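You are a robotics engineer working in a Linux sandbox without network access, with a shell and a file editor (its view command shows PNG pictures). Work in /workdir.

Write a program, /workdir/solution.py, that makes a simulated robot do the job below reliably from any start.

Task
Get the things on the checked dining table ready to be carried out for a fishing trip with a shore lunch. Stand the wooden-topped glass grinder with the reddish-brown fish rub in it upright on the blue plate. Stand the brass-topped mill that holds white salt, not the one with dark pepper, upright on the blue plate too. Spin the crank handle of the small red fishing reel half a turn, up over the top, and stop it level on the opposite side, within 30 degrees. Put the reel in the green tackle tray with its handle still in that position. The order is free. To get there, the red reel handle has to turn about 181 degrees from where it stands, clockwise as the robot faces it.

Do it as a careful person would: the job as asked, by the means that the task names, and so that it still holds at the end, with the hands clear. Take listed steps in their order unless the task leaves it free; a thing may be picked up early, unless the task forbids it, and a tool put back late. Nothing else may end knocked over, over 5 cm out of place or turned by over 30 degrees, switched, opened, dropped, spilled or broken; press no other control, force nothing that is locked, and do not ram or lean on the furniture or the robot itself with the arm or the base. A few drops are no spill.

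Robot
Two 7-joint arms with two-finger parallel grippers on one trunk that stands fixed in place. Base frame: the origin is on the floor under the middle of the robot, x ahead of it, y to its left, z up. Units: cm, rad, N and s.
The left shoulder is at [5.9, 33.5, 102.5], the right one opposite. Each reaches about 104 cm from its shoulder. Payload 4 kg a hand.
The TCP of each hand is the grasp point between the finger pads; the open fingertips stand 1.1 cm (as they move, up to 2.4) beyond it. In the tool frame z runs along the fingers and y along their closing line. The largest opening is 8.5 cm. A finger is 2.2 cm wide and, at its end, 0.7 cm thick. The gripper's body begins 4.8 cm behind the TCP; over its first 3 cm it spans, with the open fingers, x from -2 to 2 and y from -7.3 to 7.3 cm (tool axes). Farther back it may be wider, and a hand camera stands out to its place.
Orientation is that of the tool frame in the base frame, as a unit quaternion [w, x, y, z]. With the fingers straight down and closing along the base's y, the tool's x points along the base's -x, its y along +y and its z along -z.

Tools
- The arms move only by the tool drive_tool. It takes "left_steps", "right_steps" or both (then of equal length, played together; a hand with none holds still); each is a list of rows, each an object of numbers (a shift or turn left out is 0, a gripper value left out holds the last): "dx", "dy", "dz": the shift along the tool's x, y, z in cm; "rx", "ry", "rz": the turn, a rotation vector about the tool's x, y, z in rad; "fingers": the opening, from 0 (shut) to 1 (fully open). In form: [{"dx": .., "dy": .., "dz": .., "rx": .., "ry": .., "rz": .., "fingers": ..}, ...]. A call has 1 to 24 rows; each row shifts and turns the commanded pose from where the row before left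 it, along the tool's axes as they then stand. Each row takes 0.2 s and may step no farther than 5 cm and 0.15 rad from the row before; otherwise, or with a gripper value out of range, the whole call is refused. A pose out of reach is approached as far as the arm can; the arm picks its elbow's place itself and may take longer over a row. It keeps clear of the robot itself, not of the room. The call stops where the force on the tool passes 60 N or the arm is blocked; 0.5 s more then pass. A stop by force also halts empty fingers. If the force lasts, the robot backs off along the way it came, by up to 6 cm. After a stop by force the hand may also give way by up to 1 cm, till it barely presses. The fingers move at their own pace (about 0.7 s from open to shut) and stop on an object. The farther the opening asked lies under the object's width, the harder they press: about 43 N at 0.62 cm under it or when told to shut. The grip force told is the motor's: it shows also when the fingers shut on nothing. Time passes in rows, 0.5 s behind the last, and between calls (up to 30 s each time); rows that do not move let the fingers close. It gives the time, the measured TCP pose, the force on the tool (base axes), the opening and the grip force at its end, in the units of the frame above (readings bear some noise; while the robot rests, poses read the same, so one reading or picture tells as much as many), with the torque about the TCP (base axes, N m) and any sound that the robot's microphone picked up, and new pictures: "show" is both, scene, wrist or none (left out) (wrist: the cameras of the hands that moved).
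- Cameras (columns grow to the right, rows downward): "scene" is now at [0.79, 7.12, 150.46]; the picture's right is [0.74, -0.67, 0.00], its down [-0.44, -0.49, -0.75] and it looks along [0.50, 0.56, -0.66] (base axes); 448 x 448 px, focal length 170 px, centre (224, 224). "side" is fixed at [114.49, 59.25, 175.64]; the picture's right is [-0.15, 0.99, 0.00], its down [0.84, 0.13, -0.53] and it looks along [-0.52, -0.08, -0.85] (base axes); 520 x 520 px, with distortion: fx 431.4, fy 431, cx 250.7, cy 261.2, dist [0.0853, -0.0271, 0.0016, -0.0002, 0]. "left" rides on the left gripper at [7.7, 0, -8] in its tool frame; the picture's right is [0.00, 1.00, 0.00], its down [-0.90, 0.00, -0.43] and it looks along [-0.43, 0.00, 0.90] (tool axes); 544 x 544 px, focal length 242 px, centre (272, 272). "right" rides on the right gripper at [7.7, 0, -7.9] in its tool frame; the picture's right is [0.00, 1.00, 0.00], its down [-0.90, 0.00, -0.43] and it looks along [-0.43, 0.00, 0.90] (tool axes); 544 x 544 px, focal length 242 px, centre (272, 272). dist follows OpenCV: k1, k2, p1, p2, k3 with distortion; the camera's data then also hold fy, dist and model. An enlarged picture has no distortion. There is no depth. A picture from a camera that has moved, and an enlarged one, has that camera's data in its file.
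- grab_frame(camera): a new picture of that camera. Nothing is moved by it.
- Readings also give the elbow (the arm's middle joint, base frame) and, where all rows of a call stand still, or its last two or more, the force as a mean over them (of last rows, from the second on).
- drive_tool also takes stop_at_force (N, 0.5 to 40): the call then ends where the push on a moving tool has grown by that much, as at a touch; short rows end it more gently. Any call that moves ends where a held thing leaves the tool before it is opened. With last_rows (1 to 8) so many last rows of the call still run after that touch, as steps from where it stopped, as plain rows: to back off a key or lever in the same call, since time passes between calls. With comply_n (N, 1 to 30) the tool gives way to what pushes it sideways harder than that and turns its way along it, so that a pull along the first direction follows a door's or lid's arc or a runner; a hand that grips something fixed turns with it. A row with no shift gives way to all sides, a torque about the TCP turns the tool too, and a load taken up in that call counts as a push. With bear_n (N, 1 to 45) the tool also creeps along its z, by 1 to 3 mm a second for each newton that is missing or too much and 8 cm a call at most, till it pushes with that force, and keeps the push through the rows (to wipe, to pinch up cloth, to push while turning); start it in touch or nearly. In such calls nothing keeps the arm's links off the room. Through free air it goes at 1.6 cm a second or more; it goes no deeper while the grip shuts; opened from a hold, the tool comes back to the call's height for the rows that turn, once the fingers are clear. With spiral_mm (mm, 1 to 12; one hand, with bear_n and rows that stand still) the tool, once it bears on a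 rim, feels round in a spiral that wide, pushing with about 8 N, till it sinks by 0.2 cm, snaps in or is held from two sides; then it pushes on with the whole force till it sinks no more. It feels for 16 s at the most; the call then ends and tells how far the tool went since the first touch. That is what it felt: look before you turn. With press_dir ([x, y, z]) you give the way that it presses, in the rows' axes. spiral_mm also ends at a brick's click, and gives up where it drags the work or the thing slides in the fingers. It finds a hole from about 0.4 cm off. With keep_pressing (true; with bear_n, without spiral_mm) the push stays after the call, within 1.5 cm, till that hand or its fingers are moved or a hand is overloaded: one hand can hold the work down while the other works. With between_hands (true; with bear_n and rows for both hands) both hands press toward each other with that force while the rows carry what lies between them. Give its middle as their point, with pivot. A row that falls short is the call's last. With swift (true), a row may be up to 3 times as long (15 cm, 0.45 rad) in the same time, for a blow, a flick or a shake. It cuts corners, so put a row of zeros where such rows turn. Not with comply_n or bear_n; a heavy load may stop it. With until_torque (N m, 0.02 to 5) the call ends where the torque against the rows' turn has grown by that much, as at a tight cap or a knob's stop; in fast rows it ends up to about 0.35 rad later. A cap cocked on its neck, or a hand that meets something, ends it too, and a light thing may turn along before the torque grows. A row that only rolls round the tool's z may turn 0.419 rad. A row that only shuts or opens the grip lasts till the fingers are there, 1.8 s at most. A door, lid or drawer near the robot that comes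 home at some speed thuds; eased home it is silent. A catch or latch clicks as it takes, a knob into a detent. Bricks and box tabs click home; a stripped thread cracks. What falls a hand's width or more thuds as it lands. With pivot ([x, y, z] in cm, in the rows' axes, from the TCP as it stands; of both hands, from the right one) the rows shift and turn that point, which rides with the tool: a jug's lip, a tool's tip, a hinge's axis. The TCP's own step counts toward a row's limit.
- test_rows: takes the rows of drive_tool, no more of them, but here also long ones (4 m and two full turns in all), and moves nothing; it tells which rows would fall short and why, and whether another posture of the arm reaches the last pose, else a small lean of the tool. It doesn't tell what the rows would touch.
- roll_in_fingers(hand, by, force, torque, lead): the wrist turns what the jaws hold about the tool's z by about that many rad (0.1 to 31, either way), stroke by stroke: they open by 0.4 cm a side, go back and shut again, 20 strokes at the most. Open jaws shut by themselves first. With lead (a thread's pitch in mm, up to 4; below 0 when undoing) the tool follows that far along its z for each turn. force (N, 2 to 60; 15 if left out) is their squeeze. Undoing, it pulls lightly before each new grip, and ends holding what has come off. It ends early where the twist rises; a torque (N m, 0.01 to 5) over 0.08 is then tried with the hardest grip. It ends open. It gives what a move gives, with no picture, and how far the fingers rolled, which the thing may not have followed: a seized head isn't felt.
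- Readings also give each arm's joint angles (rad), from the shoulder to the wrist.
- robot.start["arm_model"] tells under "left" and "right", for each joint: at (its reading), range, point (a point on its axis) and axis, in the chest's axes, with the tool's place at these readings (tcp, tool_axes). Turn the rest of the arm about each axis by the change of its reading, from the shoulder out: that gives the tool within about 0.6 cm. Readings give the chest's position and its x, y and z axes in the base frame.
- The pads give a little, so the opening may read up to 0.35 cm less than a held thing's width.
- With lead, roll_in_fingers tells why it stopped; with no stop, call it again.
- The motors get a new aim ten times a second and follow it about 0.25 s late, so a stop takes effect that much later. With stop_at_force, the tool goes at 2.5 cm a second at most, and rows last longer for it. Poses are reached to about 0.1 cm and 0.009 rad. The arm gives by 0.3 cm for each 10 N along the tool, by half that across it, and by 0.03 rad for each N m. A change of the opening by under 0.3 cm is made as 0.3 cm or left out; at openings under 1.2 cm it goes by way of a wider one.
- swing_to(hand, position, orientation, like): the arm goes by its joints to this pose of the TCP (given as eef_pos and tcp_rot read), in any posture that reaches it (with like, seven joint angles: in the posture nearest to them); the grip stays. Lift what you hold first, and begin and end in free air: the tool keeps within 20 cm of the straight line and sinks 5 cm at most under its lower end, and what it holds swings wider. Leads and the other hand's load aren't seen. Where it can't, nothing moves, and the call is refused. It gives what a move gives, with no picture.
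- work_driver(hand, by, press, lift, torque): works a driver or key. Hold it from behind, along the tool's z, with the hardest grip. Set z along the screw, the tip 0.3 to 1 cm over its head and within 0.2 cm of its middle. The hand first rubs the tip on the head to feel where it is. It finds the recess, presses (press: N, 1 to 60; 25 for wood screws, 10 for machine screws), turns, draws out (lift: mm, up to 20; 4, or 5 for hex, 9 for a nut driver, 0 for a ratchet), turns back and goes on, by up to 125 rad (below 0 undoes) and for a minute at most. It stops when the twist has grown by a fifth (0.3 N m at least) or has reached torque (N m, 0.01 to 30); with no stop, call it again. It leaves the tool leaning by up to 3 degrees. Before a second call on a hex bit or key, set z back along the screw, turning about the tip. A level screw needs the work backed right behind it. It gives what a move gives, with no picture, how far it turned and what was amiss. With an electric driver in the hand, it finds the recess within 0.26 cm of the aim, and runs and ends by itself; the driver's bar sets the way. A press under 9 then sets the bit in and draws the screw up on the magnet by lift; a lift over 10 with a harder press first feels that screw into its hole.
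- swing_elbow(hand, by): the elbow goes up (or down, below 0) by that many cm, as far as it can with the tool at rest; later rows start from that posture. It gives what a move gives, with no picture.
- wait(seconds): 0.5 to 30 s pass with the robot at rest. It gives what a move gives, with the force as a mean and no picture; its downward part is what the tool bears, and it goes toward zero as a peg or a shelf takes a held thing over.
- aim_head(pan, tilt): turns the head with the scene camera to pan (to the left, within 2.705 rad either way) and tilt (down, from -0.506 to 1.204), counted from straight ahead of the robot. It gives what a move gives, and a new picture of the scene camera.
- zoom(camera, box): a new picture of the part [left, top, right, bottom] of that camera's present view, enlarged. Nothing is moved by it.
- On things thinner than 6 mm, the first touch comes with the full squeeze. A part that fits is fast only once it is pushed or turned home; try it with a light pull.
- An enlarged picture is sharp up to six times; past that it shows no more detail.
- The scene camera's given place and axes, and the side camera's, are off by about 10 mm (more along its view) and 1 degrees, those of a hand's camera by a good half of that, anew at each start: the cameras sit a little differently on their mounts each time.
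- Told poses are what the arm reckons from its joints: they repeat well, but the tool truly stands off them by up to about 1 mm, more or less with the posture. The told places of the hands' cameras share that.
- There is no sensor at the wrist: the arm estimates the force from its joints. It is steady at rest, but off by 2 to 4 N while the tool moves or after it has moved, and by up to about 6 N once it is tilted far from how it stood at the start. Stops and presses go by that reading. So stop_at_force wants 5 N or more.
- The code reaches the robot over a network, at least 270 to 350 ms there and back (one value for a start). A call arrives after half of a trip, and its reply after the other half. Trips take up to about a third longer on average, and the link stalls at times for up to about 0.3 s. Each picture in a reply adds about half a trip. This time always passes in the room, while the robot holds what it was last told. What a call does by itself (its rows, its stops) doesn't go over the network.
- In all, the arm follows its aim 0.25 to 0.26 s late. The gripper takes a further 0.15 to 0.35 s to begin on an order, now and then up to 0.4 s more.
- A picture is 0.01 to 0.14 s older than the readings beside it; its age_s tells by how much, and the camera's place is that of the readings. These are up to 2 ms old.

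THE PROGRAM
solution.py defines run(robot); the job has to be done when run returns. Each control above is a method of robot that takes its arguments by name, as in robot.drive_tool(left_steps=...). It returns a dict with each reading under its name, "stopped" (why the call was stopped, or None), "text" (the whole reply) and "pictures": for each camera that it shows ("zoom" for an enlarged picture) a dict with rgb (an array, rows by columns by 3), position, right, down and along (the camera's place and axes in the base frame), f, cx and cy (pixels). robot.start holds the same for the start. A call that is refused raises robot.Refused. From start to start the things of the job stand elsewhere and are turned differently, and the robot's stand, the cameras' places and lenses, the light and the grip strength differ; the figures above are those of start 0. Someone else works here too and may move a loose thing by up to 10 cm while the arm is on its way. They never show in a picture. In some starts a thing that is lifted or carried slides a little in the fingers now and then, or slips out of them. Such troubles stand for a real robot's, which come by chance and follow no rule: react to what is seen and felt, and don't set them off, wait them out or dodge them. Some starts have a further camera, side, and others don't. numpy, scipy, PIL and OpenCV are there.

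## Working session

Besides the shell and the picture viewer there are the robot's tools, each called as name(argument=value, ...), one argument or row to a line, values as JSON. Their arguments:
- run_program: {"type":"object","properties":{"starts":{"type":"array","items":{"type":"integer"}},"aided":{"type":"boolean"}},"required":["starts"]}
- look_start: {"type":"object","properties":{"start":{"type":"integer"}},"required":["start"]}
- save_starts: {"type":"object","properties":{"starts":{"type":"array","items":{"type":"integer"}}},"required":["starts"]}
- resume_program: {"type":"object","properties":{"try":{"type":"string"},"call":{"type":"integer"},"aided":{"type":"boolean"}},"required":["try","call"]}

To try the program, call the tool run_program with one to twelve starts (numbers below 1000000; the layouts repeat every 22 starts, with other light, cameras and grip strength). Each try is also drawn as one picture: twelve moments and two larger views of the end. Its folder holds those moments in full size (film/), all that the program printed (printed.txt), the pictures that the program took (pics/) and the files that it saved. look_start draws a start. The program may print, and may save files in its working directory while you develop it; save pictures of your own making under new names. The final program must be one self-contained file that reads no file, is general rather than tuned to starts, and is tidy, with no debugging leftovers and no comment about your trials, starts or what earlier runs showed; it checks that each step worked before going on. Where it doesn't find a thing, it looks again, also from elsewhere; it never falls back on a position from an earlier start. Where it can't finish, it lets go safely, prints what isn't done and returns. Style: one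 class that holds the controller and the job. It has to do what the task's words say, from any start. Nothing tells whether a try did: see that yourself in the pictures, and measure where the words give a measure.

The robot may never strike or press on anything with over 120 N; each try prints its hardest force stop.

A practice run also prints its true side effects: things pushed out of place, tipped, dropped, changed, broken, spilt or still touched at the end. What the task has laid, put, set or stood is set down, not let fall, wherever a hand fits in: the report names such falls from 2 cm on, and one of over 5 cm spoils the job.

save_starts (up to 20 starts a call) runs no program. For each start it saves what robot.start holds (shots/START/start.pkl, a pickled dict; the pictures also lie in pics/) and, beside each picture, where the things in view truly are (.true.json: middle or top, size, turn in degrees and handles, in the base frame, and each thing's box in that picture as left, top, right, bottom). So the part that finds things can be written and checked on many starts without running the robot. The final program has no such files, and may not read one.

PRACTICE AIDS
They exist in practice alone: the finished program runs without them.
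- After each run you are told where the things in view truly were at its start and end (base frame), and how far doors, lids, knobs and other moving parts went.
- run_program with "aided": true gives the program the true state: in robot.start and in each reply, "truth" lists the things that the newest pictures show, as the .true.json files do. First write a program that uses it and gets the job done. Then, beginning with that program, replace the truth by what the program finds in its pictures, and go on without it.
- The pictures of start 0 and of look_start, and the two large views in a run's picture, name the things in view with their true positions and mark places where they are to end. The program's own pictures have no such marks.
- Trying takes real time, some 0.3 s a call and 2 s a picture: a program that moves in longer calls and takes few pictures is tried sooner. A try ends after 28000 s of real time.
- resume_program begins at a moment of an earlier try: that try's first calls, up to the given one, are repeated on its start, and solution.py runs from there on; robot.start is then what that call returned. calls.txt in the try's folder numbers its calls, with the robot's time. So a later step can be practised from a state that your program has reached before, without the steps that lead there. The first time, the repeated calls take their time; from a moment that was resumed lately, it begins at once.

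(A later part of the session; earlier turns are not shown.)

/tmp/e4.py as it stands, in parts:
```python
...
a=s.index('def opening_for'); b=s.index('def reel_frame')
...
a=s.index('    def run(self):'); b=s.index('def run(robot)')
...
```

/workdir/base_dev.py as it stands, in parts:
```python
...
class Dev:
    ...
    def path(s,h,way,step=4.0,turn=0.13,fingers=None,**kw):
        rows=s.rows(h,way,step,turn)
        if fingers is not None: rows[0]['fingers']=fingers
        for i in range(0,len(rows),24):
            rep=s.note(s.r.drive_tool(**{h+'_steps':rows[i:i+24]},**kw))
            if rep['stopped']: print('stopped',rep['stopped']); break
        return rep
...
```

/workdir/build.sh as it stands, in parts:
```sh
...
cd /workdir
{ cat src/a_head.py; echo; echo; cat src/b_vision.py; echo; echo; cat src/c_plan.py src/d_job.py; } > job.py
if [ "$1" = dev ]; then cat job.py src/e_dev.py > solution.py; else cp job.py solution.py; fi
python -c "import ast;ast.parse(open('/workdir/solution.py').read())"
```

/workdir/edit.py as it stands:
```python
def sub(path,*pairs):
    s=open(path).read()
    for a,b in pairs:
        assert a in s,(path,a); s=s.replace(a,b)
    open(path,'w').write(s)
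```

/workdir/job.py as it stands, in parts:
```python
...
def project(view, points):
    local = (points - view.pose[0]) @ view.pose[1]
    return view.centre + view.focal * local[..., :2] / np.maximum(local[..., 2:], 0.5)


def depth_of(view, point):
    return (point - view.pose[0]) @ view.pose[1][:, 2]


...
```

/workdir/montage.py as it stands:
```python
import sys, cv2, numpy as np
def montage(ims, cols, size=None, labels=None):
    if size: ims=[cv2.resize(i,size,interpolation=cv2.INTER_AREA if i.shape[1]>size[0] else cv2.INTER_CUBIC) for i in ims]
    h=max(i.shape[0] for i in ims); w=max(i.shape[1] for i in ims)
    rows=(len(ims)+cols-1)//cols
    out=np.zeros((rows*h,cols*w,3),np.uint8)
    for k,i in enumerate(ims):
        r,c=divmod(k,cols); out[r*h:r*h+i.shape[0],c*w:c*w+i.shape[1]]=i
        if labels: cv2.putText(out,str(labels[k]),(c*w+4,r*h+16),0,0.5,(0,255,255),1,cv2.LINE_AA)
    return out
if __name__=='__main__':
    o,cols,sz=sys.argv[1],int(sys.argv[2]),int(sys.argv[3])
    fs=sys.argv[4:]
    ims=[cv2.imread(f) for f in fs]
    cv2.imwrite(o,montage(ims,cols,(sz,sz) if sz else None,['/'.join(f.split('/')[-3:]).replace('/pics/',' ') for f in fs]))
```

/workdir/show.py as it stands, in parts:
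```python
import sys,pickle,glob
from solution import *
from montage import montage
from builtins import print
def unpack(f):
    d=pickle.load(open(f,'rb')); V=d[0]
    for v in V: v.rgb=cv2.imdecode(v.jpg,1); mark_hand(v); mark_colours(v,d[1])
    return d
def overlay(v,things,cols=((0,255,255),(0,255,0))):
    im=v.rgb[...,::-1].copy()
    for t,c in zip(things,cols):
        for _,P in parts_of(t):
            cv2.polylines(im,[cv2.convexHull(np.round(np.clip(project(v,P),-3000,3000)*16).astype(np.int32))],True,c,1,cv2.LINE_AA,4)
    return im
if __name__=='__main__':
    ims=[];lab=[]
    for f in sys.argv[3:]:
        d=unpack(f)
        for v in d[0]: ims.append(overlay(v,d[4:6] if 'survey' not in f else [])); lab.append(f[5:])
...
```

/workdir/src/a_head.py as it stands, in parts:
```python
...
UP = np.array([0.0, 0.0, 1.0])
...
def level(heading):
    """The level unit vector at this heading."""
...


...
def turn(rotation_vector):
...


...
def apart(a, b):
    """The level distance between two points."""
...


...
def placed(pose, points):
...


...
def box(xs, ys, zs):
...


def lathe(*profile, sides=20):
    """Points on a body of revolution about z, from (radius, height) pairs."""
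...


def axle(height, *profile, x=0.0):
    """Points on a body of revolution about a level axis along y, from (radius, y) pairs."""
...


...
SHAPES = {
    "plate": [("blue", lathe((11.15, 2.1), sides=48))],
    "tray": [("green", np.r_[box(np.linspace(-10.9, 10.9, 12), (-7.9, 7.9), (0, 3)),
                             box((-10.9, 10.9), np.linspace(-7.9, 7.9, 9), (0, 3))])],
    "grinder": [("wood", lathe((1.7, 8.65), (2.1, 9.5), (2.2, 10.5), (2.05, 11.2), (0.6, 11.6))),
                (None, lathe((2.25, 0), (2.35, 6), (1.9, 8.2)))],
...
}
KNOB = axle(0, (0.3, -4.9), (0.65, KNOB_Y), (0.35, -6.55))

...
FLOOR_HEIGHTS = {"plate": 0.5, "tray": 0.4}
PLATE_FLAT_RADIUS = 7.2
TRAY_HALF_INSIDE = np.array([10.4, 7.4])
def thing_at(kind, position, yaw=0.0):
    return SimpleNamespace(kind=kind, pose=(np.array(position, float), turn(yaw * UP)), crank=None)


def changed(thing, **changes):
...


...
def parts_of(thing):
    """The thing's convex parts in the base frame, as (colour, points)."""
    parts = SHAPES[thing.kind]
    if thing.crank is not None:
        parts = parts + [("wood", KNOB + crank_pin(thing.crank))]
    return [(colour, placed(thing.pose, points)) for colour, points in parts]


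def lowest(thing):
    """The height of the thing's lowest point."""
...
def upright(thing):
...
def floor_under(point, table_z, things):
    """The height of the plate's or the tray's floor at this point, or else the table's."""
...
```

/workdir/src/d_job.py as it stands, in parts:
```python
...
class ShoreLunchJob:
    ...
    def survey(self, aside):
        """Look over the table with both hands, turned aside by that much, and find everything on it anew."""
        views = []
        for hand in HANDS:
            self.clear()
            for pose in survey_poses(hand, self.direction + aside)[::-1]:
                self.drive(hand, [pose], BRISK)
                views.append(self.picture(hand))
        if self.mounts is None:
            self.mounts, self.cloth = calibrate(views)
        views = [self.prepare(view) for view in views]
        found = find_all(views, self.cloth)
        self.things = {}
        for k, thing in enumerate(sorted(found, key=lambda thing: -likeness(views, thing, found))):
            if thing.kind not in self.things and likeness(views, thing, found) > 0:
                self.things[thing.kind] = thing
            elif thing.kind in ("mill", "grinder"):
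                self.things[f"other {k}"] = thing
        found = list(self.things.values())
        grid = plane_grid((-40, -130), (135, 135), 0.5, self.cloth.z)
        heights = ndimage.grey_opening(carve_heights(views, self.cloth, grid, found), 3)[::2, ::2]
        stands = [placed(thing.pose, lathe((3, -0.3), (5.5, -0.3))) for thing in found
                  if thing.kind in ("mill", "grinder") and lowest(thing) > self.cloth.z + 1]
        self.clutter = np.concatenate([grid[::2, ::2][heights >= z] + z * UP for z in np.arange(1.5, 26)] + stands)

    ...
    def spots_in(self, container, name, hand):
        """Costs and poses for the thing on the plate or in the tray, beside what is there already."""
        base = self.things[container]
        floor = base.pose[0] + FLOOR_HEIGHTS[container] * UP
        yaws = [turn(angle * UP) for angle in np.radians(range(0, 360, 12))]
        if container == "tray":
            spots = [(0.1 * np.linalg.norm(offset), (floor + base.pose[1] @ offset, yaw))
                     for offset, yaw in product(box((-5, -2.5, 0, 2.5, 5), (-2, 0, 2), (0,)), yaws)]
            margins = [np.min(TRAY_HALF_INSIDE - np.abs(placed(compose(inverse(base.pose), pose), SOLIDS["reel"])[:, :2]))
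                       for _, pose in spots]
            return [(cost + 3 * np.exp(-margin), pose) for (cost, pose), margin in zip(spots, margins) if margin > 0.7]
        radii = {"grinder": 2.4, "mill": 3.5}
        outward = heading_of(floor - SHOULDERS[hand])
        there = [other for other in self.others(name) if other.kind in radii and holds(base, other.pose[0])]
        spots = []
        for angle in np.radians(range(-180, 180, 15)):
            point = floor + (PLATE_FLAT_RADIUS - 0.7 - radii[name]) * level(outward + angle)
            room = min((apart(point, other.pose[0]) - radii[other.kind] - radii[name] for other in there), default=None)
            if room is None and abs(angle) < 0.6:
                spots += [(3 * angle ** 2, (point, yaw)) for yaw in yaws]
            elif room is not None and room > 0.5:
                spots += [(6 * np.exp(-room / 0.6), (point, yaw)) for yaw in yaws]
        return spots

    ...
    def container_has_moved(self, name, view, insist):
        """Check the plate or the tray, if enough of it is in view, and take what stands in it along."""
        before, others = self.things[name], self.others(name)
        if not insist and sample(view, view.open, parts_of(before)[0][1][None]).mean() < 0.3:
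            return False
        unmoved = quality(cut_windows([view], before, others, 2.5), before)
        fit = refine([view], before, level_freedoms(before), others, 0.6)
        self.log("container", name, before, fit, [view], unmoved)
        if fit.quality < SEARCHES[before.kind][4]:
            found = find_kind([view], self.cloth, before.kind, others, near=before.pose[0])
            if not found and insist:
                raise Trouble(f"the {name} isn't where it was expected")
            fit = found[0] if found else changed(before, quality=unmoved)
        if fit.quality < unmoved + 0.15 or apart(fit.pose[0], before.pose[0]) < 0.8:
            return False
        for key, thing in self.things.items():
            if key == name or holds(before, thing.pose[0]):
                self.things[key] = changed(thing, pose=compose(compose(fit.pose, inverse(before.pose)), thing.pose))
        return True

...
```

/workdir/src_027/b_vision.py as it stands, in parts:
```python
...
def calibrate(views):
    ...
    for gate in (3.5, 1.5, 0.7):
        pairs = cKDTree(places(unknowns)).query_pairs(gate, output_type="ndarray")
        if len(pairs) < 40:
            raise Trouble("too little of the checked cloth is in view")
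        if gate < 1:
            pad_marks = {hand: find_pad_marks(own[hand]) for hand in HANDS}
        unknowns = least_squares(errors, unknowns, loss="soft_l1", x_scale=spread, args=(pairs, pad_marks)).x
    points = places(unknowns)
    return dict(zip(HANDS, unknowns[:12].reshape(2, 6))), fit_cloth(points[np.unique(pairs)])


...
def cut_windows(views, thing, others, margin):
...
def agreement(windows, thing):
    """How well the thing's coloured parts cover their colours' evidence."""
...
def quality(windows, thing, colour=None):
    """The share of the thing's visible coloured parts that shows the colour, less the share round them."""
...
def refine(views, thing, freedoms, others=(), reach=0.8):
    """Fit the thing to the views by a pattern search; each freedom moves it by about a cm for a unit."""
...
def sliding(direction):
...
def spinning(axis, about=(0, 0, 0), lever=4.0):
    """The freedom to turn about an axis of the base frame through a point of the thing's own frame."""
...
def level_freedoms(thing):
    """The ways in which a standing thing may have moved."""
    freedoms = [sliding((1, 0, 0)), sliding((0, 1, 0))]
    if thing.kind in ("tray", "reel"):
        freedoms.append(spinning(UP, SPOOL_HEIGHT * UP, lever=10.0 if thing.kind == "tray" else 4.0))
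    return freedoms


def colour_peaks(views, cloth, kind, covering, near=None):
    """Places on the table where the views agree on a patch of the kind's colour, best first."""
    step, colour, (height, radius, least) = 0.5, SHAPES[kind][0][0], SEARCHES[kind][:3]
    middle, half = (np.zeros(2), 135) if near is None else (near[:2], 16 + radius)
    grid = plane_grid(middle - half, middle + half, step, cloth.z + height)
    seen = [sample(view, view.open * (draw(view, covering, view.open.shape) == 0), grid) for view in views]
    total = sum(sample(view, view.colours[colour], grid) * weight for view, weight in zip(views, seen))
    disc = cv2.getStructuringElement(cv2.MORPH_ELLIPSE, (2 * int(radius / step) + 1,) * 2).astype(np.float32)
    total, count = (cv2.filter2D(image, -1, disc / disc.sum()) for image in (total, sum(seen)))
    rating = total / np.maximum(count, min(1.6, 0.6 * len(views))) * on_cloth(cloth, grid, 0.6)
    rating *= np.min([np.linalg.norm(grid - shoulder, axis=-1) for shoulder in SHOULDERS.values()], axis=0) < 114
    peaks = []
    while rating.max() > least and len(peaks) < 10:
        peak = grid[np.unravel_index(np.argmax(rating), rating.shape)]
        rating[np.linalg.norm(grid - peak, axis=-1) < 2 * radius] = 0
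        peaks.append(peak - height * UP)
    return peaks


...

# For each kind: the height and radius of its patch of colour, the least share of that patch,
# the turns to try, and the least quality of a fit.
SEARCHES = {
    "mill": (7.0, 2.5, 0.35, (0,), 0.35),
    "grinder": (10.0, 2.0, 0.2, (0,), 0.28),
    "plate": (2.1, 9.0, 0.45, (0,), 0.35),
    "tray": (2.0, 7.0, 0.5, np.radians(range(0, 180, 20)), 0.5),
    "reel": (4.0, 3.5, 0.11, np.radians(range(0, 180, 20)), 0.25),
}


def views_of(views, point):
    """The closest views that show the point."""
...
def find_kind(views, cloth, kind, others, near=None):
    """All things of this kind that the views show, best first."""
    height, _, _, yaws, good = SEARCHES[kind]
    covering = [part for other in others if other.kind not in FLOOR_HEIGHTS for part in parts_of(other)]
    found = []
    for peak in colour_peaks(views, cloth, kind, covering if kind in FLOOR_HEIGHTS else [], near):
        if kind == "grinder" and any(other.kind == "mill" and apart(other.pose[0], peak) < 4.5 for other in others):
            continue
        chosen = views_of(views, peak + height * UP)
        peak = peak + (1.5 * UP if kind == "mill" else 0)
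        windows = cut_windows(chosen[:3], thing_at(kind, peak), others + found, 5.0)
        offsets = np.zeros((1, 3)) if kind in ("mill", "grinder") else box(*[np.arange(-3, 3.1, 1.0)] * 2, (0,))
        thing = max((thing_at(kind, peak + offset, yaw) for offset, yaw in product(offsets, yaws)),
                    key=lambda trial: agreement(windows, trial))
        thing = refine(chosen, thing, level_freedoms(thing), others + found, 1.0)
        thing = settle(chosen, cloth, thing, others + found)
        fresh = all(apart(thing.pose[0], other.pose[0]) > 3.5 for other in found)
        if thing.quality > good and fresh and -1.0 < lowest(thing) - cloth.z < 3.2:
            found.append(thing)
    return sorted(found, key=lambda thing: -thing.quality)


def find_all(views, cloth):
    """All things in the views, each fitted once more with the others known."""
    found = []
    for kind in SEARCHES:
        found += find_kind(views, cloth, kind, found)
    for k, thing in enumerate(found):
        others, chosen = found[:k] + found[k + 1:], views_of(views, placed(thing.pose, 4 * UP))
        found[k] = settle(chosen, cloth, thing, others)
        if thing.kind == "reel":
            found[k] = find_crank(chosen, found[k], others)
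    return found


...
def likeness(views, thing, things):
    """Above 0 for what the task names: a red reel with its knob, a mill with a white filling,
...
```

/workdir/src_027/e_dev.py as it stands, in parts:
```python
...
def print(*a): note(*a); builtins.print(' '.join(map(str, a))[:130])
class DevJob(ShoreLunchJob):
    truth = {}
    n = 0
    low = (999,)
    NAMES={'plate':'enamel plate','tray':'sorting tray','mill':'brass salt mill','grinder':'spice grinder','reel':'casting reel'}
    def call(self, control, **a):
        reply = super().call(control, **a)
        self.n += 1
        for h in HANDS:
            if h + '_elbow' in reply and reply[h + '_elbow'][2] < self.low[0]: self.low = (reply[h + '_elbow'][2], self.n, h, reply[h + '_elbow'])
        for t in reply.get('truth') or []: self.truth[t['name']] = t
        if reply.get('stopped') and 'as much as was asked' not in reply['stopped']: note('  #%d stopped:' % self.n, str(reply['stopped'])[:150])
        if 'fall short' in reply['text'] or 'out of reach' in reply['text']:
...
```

View /workdir/v/d2.png

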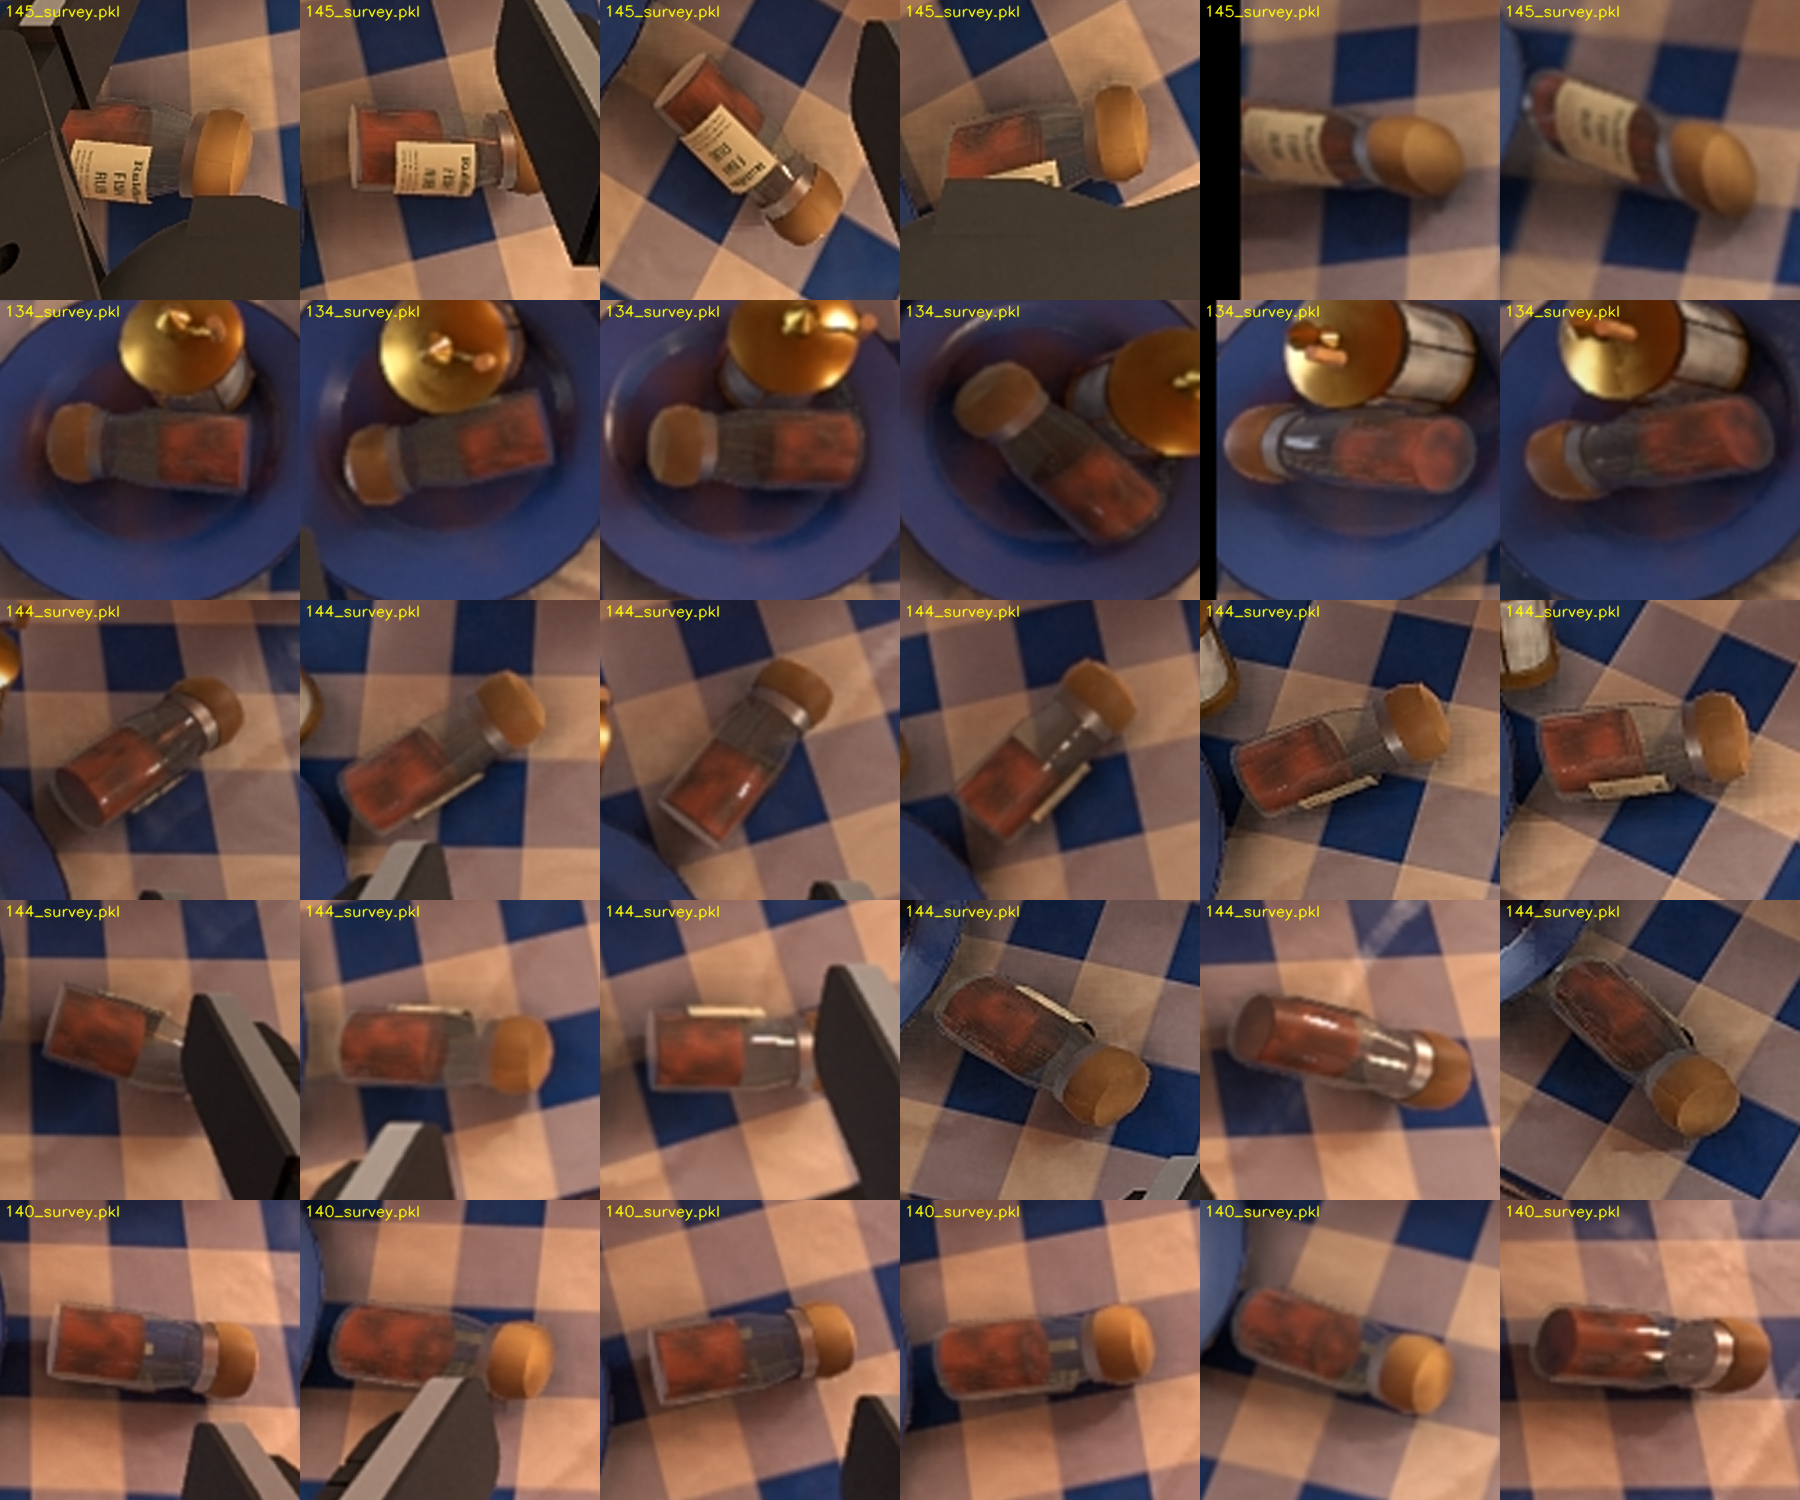

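View /workdir/v/d.png

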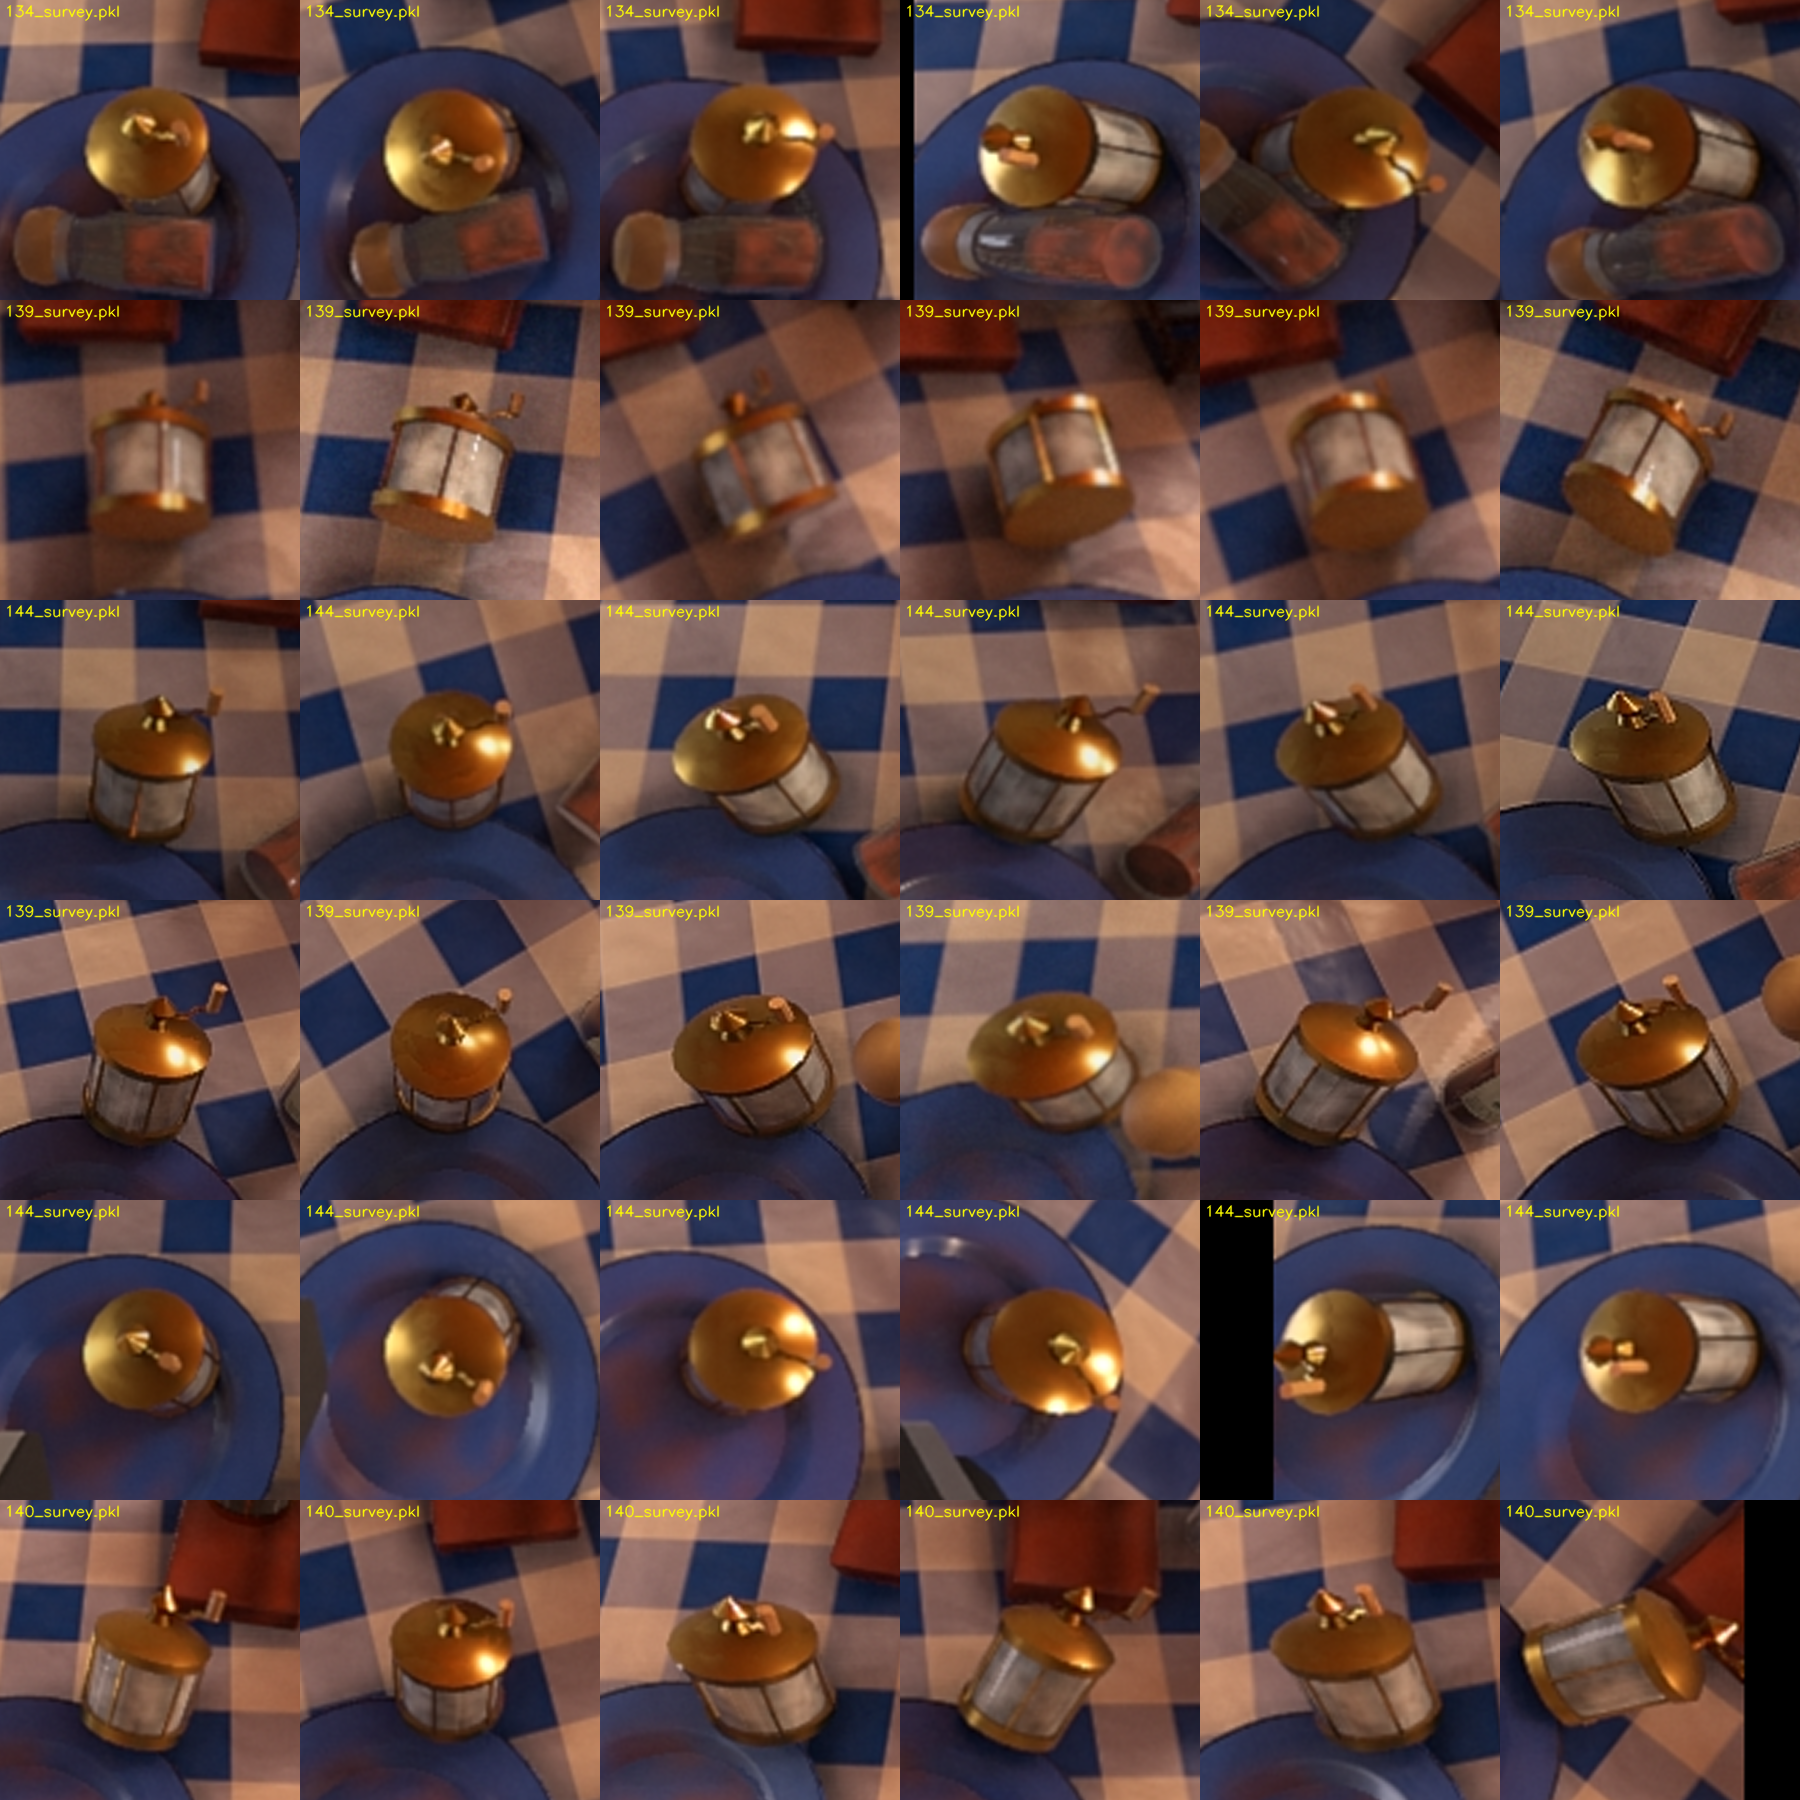

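```bash
cd /workdir && cat > /tmp/e.py <<'E'
import sys; sys.path.insert(0,'/workdir')
from edit import sub
sub('src/a_head.py',
('KNOB = axle(','''# The same with the lower parts that tell how a mill or a grinder leans or lies.
TILTED_SHAPES = {
    "grinder": [SHAPES["grinder"][0], (None, lathe((2.35, 5.3), (1.9, 8.2))),
                ("red", lathe((2.1, 0.4), (2.1, 5.2))), (None, lathe((2.25, 0), (2.25, 0.3)))],
    "mill": [SHAPES["mill"][0], (None, lathe((3.2, 0.9), (3.2, 5.0))),
             ("brass", lathe((3.45, 0), (3.45, 0.8))), ("brass", lathe((0.4, 7.0), (0.75, 7.8), (0.1, 8.6)))],
}
RADII = {"grinder": 2.4, "mill": 3.5}
KNOB = axle('''),
('return SimpleNamespace(kind=kind, pose=(np.array(position, float), turn(yaw * UP)), crank=None)',
 'return SimpleNamespace(kind=kind, shape=SHAPES[kind], pose=(np.array(position, float), turn(yaw * UP)), crank=None)'),
('    parts = SHAPES[thing.kind]\n','    parts = thing.shape\n'),
('PLATE_FLAT_RADIUS = 7.2','PLATE_FLAT_RADIUS, PLATE_RADIUS = 7.2, 11.5'),
)
sub('src/b_vision.py',
('''    """The ways in which a standing thing may have moved."""''','''    """The ways in which a resting thing may have moved."""'''),
('''    if thing.kind in ("tray", "reel"):
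        freedoms''','''    if thing.kind in ("tray", "reel") or not upright(thing):
        freedoms'''),
('''def colour_peaks(views, cloth, kind, covering, near=None):
    """Places on the table where the views agree on a patch of the kind's colour, best first."""
    step, colour, (height, radius, least) = 0.5, SHAPES[kind][0][0], SEARCHES[kind][:3]
    middle,''','''def colour_peaks(views, cloth, patch, covering=(), near=None):
    """Places on the table where the views agree on such a patch of colour, best first."""
    step, (colour, height, radius, least) = 0.5, patch
    middle,'''),
('''# For each kind: the height and radius of its patch of colour, the least share of that patch,
# the turns to try, and the least quality of a fit.
SEARCHES = {
    "mill": (7.0, 2.5, 0.35, (0,), 0.35),
    "grinder": (10.0, 2.0, 0.2, (0,), 0.28),
    "plate": (2.1, 9.0, 0.45, (0,), 0.35),
    "tray": (2.0, 7.0, 0.5, np.radians(range(0, 180, 20)), 0.5),
    "reel": (4.0, 3.5, 0.11, np.radians(range(0, 180, 20)), 0.25),
}
''','''# The patch by which each kind is found (colour, height, radius, least share), and the least quality of a fit.
PATCHES = {
    "mill": ("brass", 7.0, 2.5, 0.35),
    "grinder": ("wood", 10.0, 2.0, 0.2),
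    "plate": ("blue", 2.1, 9.0, 0.45),
    "tray": ("green", 2.0, 7.0, 0.5),
    "reel": ("red", 4.0, 3.5, 0.11),
}
LYING_PATCHES = {"mill": ("brass", 3.5, 4.0, 0.12), "grinder": ("red", 2.4, 2.0, 0.15)}
LEAST_QUALITY = {"mill": 0.35, "grinder": 0.28, "plate": 0.35, "tray": 0.5, "reel": 0.25}
'''),
('''    height, _, _, yaws, good = SEARCHES[kind]
''','''    yaws = np.radians(range(0, 180, 20)) if kind in ("tray", "reel") else (0,)
'''),
('colour_peaks(views, cloth, kind, covering if','colour_peaks(views, cloth, PATCHES[kind], covering if'),
('chosen = views_of(views, peak + height * UP)','chosen = views_of(views, peak + PATCHES[kind][1] * UP)'),
('if kind in ("mill", "grinder") else box','if kind in RADII else box'),
('if thing.quality > good and fresh','if thing.quality > LEAST_QUALITY[kind] and fresh'),
('for kind in SEARCHES:','for kind in PATCHES:'),
('''def find_all(''','''def fit_tilted(views, thing, others):
    """Fit a mill or a grinder that may be tilted in any way."""
    freedoms = [sliding(axis) for axis in np.eye(3)] + [spinning(axis, 5 * UP) for axis in np.eye(3)]
    return refine(views, changed(thing, shape=TILTED_SHAPES[thing.kind]), freedoms, others, 0.6)


def find_lying(views, cloth, kind, others):
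    """The mills or grinders that lie on their sides, best first."""
    found = []
    for peak in colour_peaks(views, cloth, LYING_PATCHES[kind]):
        middle = peak + (floor_under(peak, 0, others) + RADII[kind]) * UP
        around = [other for other in others if other.kind in FLOOR_HEIGHTS or apart(other.pose[0], peak) > 6]
        chosen, trials = views_of(views, middle), []
        for offset, yaw in product(box(*[np.arange(-3, 3.1, 1.0)] * 2, (0,)), np.radians(range(0, 360, 20))):
            pose = middle + offset - 3 * level(yaw), turn(yaw * UP) @ turn([0, np.pi / 2, 0])
            trials.append(changed(thing_at(kind, peak), shape=TILTED_SHAPES[kind], pose=pose))
        windows = cut_windows(chosen[:3], thing_at(kind, peak), around, 9.0)
        thing = max(trials, key=lambda trial: agreement(windows, trial))
        thing = fit_tilted(chosen, refine(chosen, thing, level_freedoms(thing), around, 1.0), around)
        found.append(thing)
    return sorted(found, key=lambda thing: -thing.quality)


def find_all('''),
)
sub('src/d_job.py',('SEARCHES[before.kind][4]','LEAST_QUALITY[before.kind]'),
('        radii = {"grinder": 2.4, "mill": 3.5}\n',''),('other.kind in radii','other.kind in RADII'),('0.7 - radii[name]','0.7 - RADII[name]'),('radii[other.kind] - radii[name]','RADII[other.kind] - RADII[name]'),
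('thing.kind in ("mill", "grinder") and lowest','thing.kind in RADII and lowest'),('elif thing.kind in ("mill", "grinder"):','elif thing.kind in RADII:'))
sub('src/e_dev.py',('in SEARCHES','in PATCHES'))
sub('show.py',("    return d\n","    for t in list(d[2].values())+[x for x in d[4:6] if hasattr(x,'kind')]:\n        if not hasattr(t,'shape'): t.shape=SHAPES[t.kind]\n    return d\n"))
E
python /tmp/e.py && ./build.sh dev && cat > test_lying.py <<'E'
import sys,time
from show import *
from multiprocessing import Pool
N={'mill':'brass salt mill','grinder':'spice grinder'}
def one(a):
    f,kind=a.split(':'); V,cloth,things,truth=unpack(f)[:4]; T=truth[N[kind]]; out=['== %s true %s tilt %s'%(a,T['centre'],T.get('tilt'))]
    out.append('   '+str([(n,np.round(t.pose[0],0).tolist(),round(float(t.quality),2)) for n,t in things.items() if n.startswith('other')]))
    t0=time.time(); others=list(things.values())
    F=find_lying(V,cloth,kind,others)
    for t in F[:4]:
        c=placed(t.pose,T['size'][2]/2*UP); W=cut_windows(views_of(V,c),t,[o for o in others if apart(o.pose[0],c)>6],2.0)
        out.append('   q %.2f red %.2f like %.2f c %s err %s tilt %.0f low %.1f'%(t.quality,quality(W,t,'red') if kind=='grinder' else 0,likeness(V,t,[o for o in others if apart(o.pose[0],c)>6]),np.round(c,1),np.round(c-T['centre'],1),np.degrees(np.arccos(t.pose[1][2,2])),lowest(t)-76))
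    out.append('   %d peaks %.0fs'%(len(F),time.time()-t0))
    return '\n'.join(out)
with Pool(2) as p:
    for r in p.imap(one,sys.argv[1:]): print(r,flush=True)
E
last(){ k=$1; shift; for s in "$@"; do echo $(ls runs/028_start$s/*_survey.pkl | tail -1):$k; done; }; python test_lying.py $(last grinder 0 2 5 9 12) $(last mill 3) runs/027_start79/114_survey.pkl:mill
```

```text
== runs/028_start0/145_survey.pkl:grinder true [34.6, 74.5, 78.4] tilt 90
   [('other 3', [61.0, 90.0, 76.0], 0.72), ('other 4', [58.0, 85.0, 76.0], 0.38), ('other 6', [54.0, 95.0, 78.0], 0.73), ('other 7', [3.0, 80.0, 76.0], 0.31)]
   q 0.33 red -0.04 like -0.12 c [65.5 63.8 79.8] err [ 30.9 -10.7   1.4] tilt 56 low -1.3
   q 0.32 red 0.00 like 0.54 c [71.2 68.1 79.2] err [36.6 -6.4  0.8] tilt 48 low -2.3
   q 0.31 red 0.00 like -0.23 c [67.  70.4 79.9] err [32.4 -4.1  1.5] tilt 85 low 1.1
   q 0.30 red -0.08 like -0.38 c [70.3 64.2 79.2] err [ 35.7 -10.3   0.8] tilt 35 low -2.9
   10 peaks 12s
== runs/028_start2/134_survey.pkl:grinder true [79.3, 44.7, 78.8] tilt 90
   [('other 4', [107.0, 24.0, 76.0], 0.59), ('other 5', [106.0, 33.0, 78.0], 0.75)]
   q 0.16 red 0.06 like 0.15 c [99.2 34.6 78.4] err [ 19.9 -10.1  -0.4] tilt 90 low 0.0
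   q 0.16 red 0.05 like 0.16 c [99.6 34.6 78. ] err [ 20.3 -10.1  -0.8] tilt 86 low -0.6
   q 0.15 red 0.05 like 0.14 c [99.5 34.6 78.2] err [ 20.2 -10.1  -0.6] tilt 86 low -0.4
   q 0.15 red 0.08 like 0.20 c [100.3  31.9  77.7] err [ 21.  -12.8  -1.1] tilt 139 low -3.6
   10 peaks 12s
== runs/028_start5/144_survey.pkl:grinder true [76.8, 24.7, 78.4] tilt 90
   [('other 4', [107.0, 16.0, 76.0], 0.71), ('other 5', [101.0, 16.0, 76.0], 0.49), ('other 7', [106.0, 25.0, 78.0], 0.76)]
   q 0.22 red -0.11 like -0.36 c [98.7 -7.2 75.7] err [ 21.9 -31.9  -2.7] tilt 45 low -6.0
   q 0.19 red 0.09 like 0.42 c [101.3  23.1  76.3] err [24.5 -1.6 -2.1] tilt 114 low -3.7
   q 0.18 red 0.13 like 0.54 c [97.3 -5.  77.9] err [ 20.5 -29.7  -0.5] tilt 19 low -4.4
   q 0.16 red 0.11 like 0.02 c [99.7 26.4 78. ] err [22.9  1.7 -0.4] tilt 74 low -1.8
   10 peaks 13s
== runs/028_start9/144_survey.pkl:grinder true [64.9, 29.9, 78.4] tilt 90
   [('other 4', [100.0, 21.0, 76.0], 0.73), ('other 5', [94.0, 21.0, 76.0], 0.5), ('other 7', [99.0, 30.0, 78.0], 0.72)]
   q 0.35 red -0.09 like 0.02 c [91.6 -1.3 76.6] err [ 26.7 -31.2  -1.8] tilt 42 low -5.3
   q 0.15 red 0.06 like 0.10 c [92.5 31.1 78.2] err [27.6  1.2 -0.2] tilt 89 low -0.2
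   q 0.15 red 0.06 like 0.21 c [92.8 32.3 78.3] err [27.9  2.4 -0.1] tilt 94 low -0.2
   q 0.09 red 0.23 like 0.20 c [88.1 -0.1 76.8] err [ 23.2 -30.   -1.6] tilt 117 low -3.5
   10 peaks 12s
== runs/028_start12/140_survey.pkl:grinder true [73.6, 30.4, 78.4] tilt 90
   [('other 4', [107.0, 27.0, 76.0], 0.64), ('other 6', [106.0, 36.0, 78.0], 0.75)]
   q 0.25 red -0.11 like -0.24 c [98.3  4.1 76.3] err [ 24.7 -26.3  -2.1] tilt 42 low -5.5
   q 0.25 red 0.12 like 0.98 c [93.3 39.9 79.2] err [19.7  9.5  0.8] tilt 78 low -0.2
   q 0.13 red 0.12 like 0.96 c [93.3 39.9 79.4] err [19.7  9.5  1. ] tilt 75 low -0.3
   q 0.10 red 0.01 like -0.32 c [ 54.1 -10.2  80.2] err [-19.5 -40.6   1.8] tilt 51 low -1.3
   10 peaks 13s
== runs/028_start3/139_survey.pkl:mill true [85.6, 10.6, 79.5] tilt 90
   [('other 4', [107.0, 3.0, 76.0], 0.6), ('other 6', [106.0, 12.0, 78.0], 0.76)]
   q 0.46 red 0.00 like 0.65 c [85.8 10.4 79.4] err [ 0.2 -0.2 -0.1] tilt 86 low -0.3
   q 0.42 red 0.00 like 0.83 c [109.8  13.5  80.2] err [24.2  2.9  0.7] tilt 96 low 0.7
   q 0.13 red 0.00 like 0.23 c [106.6 -89.   79. ] err [ 21.  -99.6  -0.5] tilt 92 low -0.5
   3 peaks 3s
== runs/027_start79/114_survey.pkl:mill true [90.7, 24.7, 79.5] tilt 90
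   [('other 4', [107.0, 22.0, 76.0], 0.62), ('other 5', [106.0, 31.0, 78.0], 0.73)]
   q 0.60 red 0.00 like 0.30 c [90.8 24.5 79.5] err [ 0.1 -0.2 -0. ] tilt 89 low -0.0
   q 0.46 red 0.00 like 0.70 c [112.3  32.9  81.2] err [21.6  8.2  1.7] tilt 86 low 1.4
   2 peaks 2s
```

```bash
cd /workdir && cat > /tmp/t.py <<'E'
import sys; sys.path.insert(0,'/workdir')
from show import *
import glob
ims=[];lab=[]
for s in (0,2,5,9,12):
    f=sorted(glob.glob('runs/028_start%d/*_survey.pkl'%s))[-1]
    V,cloth,things,truth=unpack(f)[:4]; c=np.array(truth['spice grinder']['centre'])
    for v in views_of(V,c)[1:5:2]:
        p=project(v,c); r=v.focal*9/depth_of(v,c)
        M=np.array([[100/r,0,100-p[0]*100/r],[0,100/r,100-p[1]*100/r]])
        w=lambda im: cv2.warpAffine(im,M,(200,200),flags=cv2.INTER_LINEAR)
        g=lambda im: cv2.cvtColor(np.clip(w(im.astype(np.float32))*255,0,255).astype(np.uint8),cv2.COLOR_GRAY2BGR)
        ims+=[w(v.rgb[...,::-1].copy()),g(v.colours['red']),g(v.colours['wood']),g(v.tint[...,0])]; lab+=['','red','wood','tint']
        T=w(v.tint)[30:170,30:170].reshape(-1,3); k=T[:,0]>np.percentile(T[:,0],95); print(s,np.round(np.median(T[k],0),2),np.round(np.median(T,0),2))
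cv2.imwrite('v/d.png',montage(ims,8,(200,200),lab))
E
python /tmp/t.py
```

```text
0 [ 0.45 -0.17 -0.9 ] [ 0.04  0.06 -0.76]
0 [ 0.39 -0.12 -1.09] [ 0.02  0.08 -1.07]
2 [ 0.48 -0.17 -1.19] [ 0.06  0.21 -1.18]
2 [ 0.49 -0.26 -1.04] [ 0.13  0.14 -1.13]
5 [ 0.45 -0.15 -1.02] [ 0.05  0.06 -0.85]
5 [ 0.46 -0.15 -1.03] [ 0.06  0.06 -0.83]
9 [ 0.44 -0.14 -1.13] [ 0.07  0.04 -0.88]
9 [ 0.42 -0.11 -1.09] [ 0.07  0.01 -0.85]
12 [ 0.45 -0.14 -1.09] [ 0.06  0.01 -0.69]
12 [ 0.46 -0.15 -1.18] [ 0.08 -0.01 -0.68]
```

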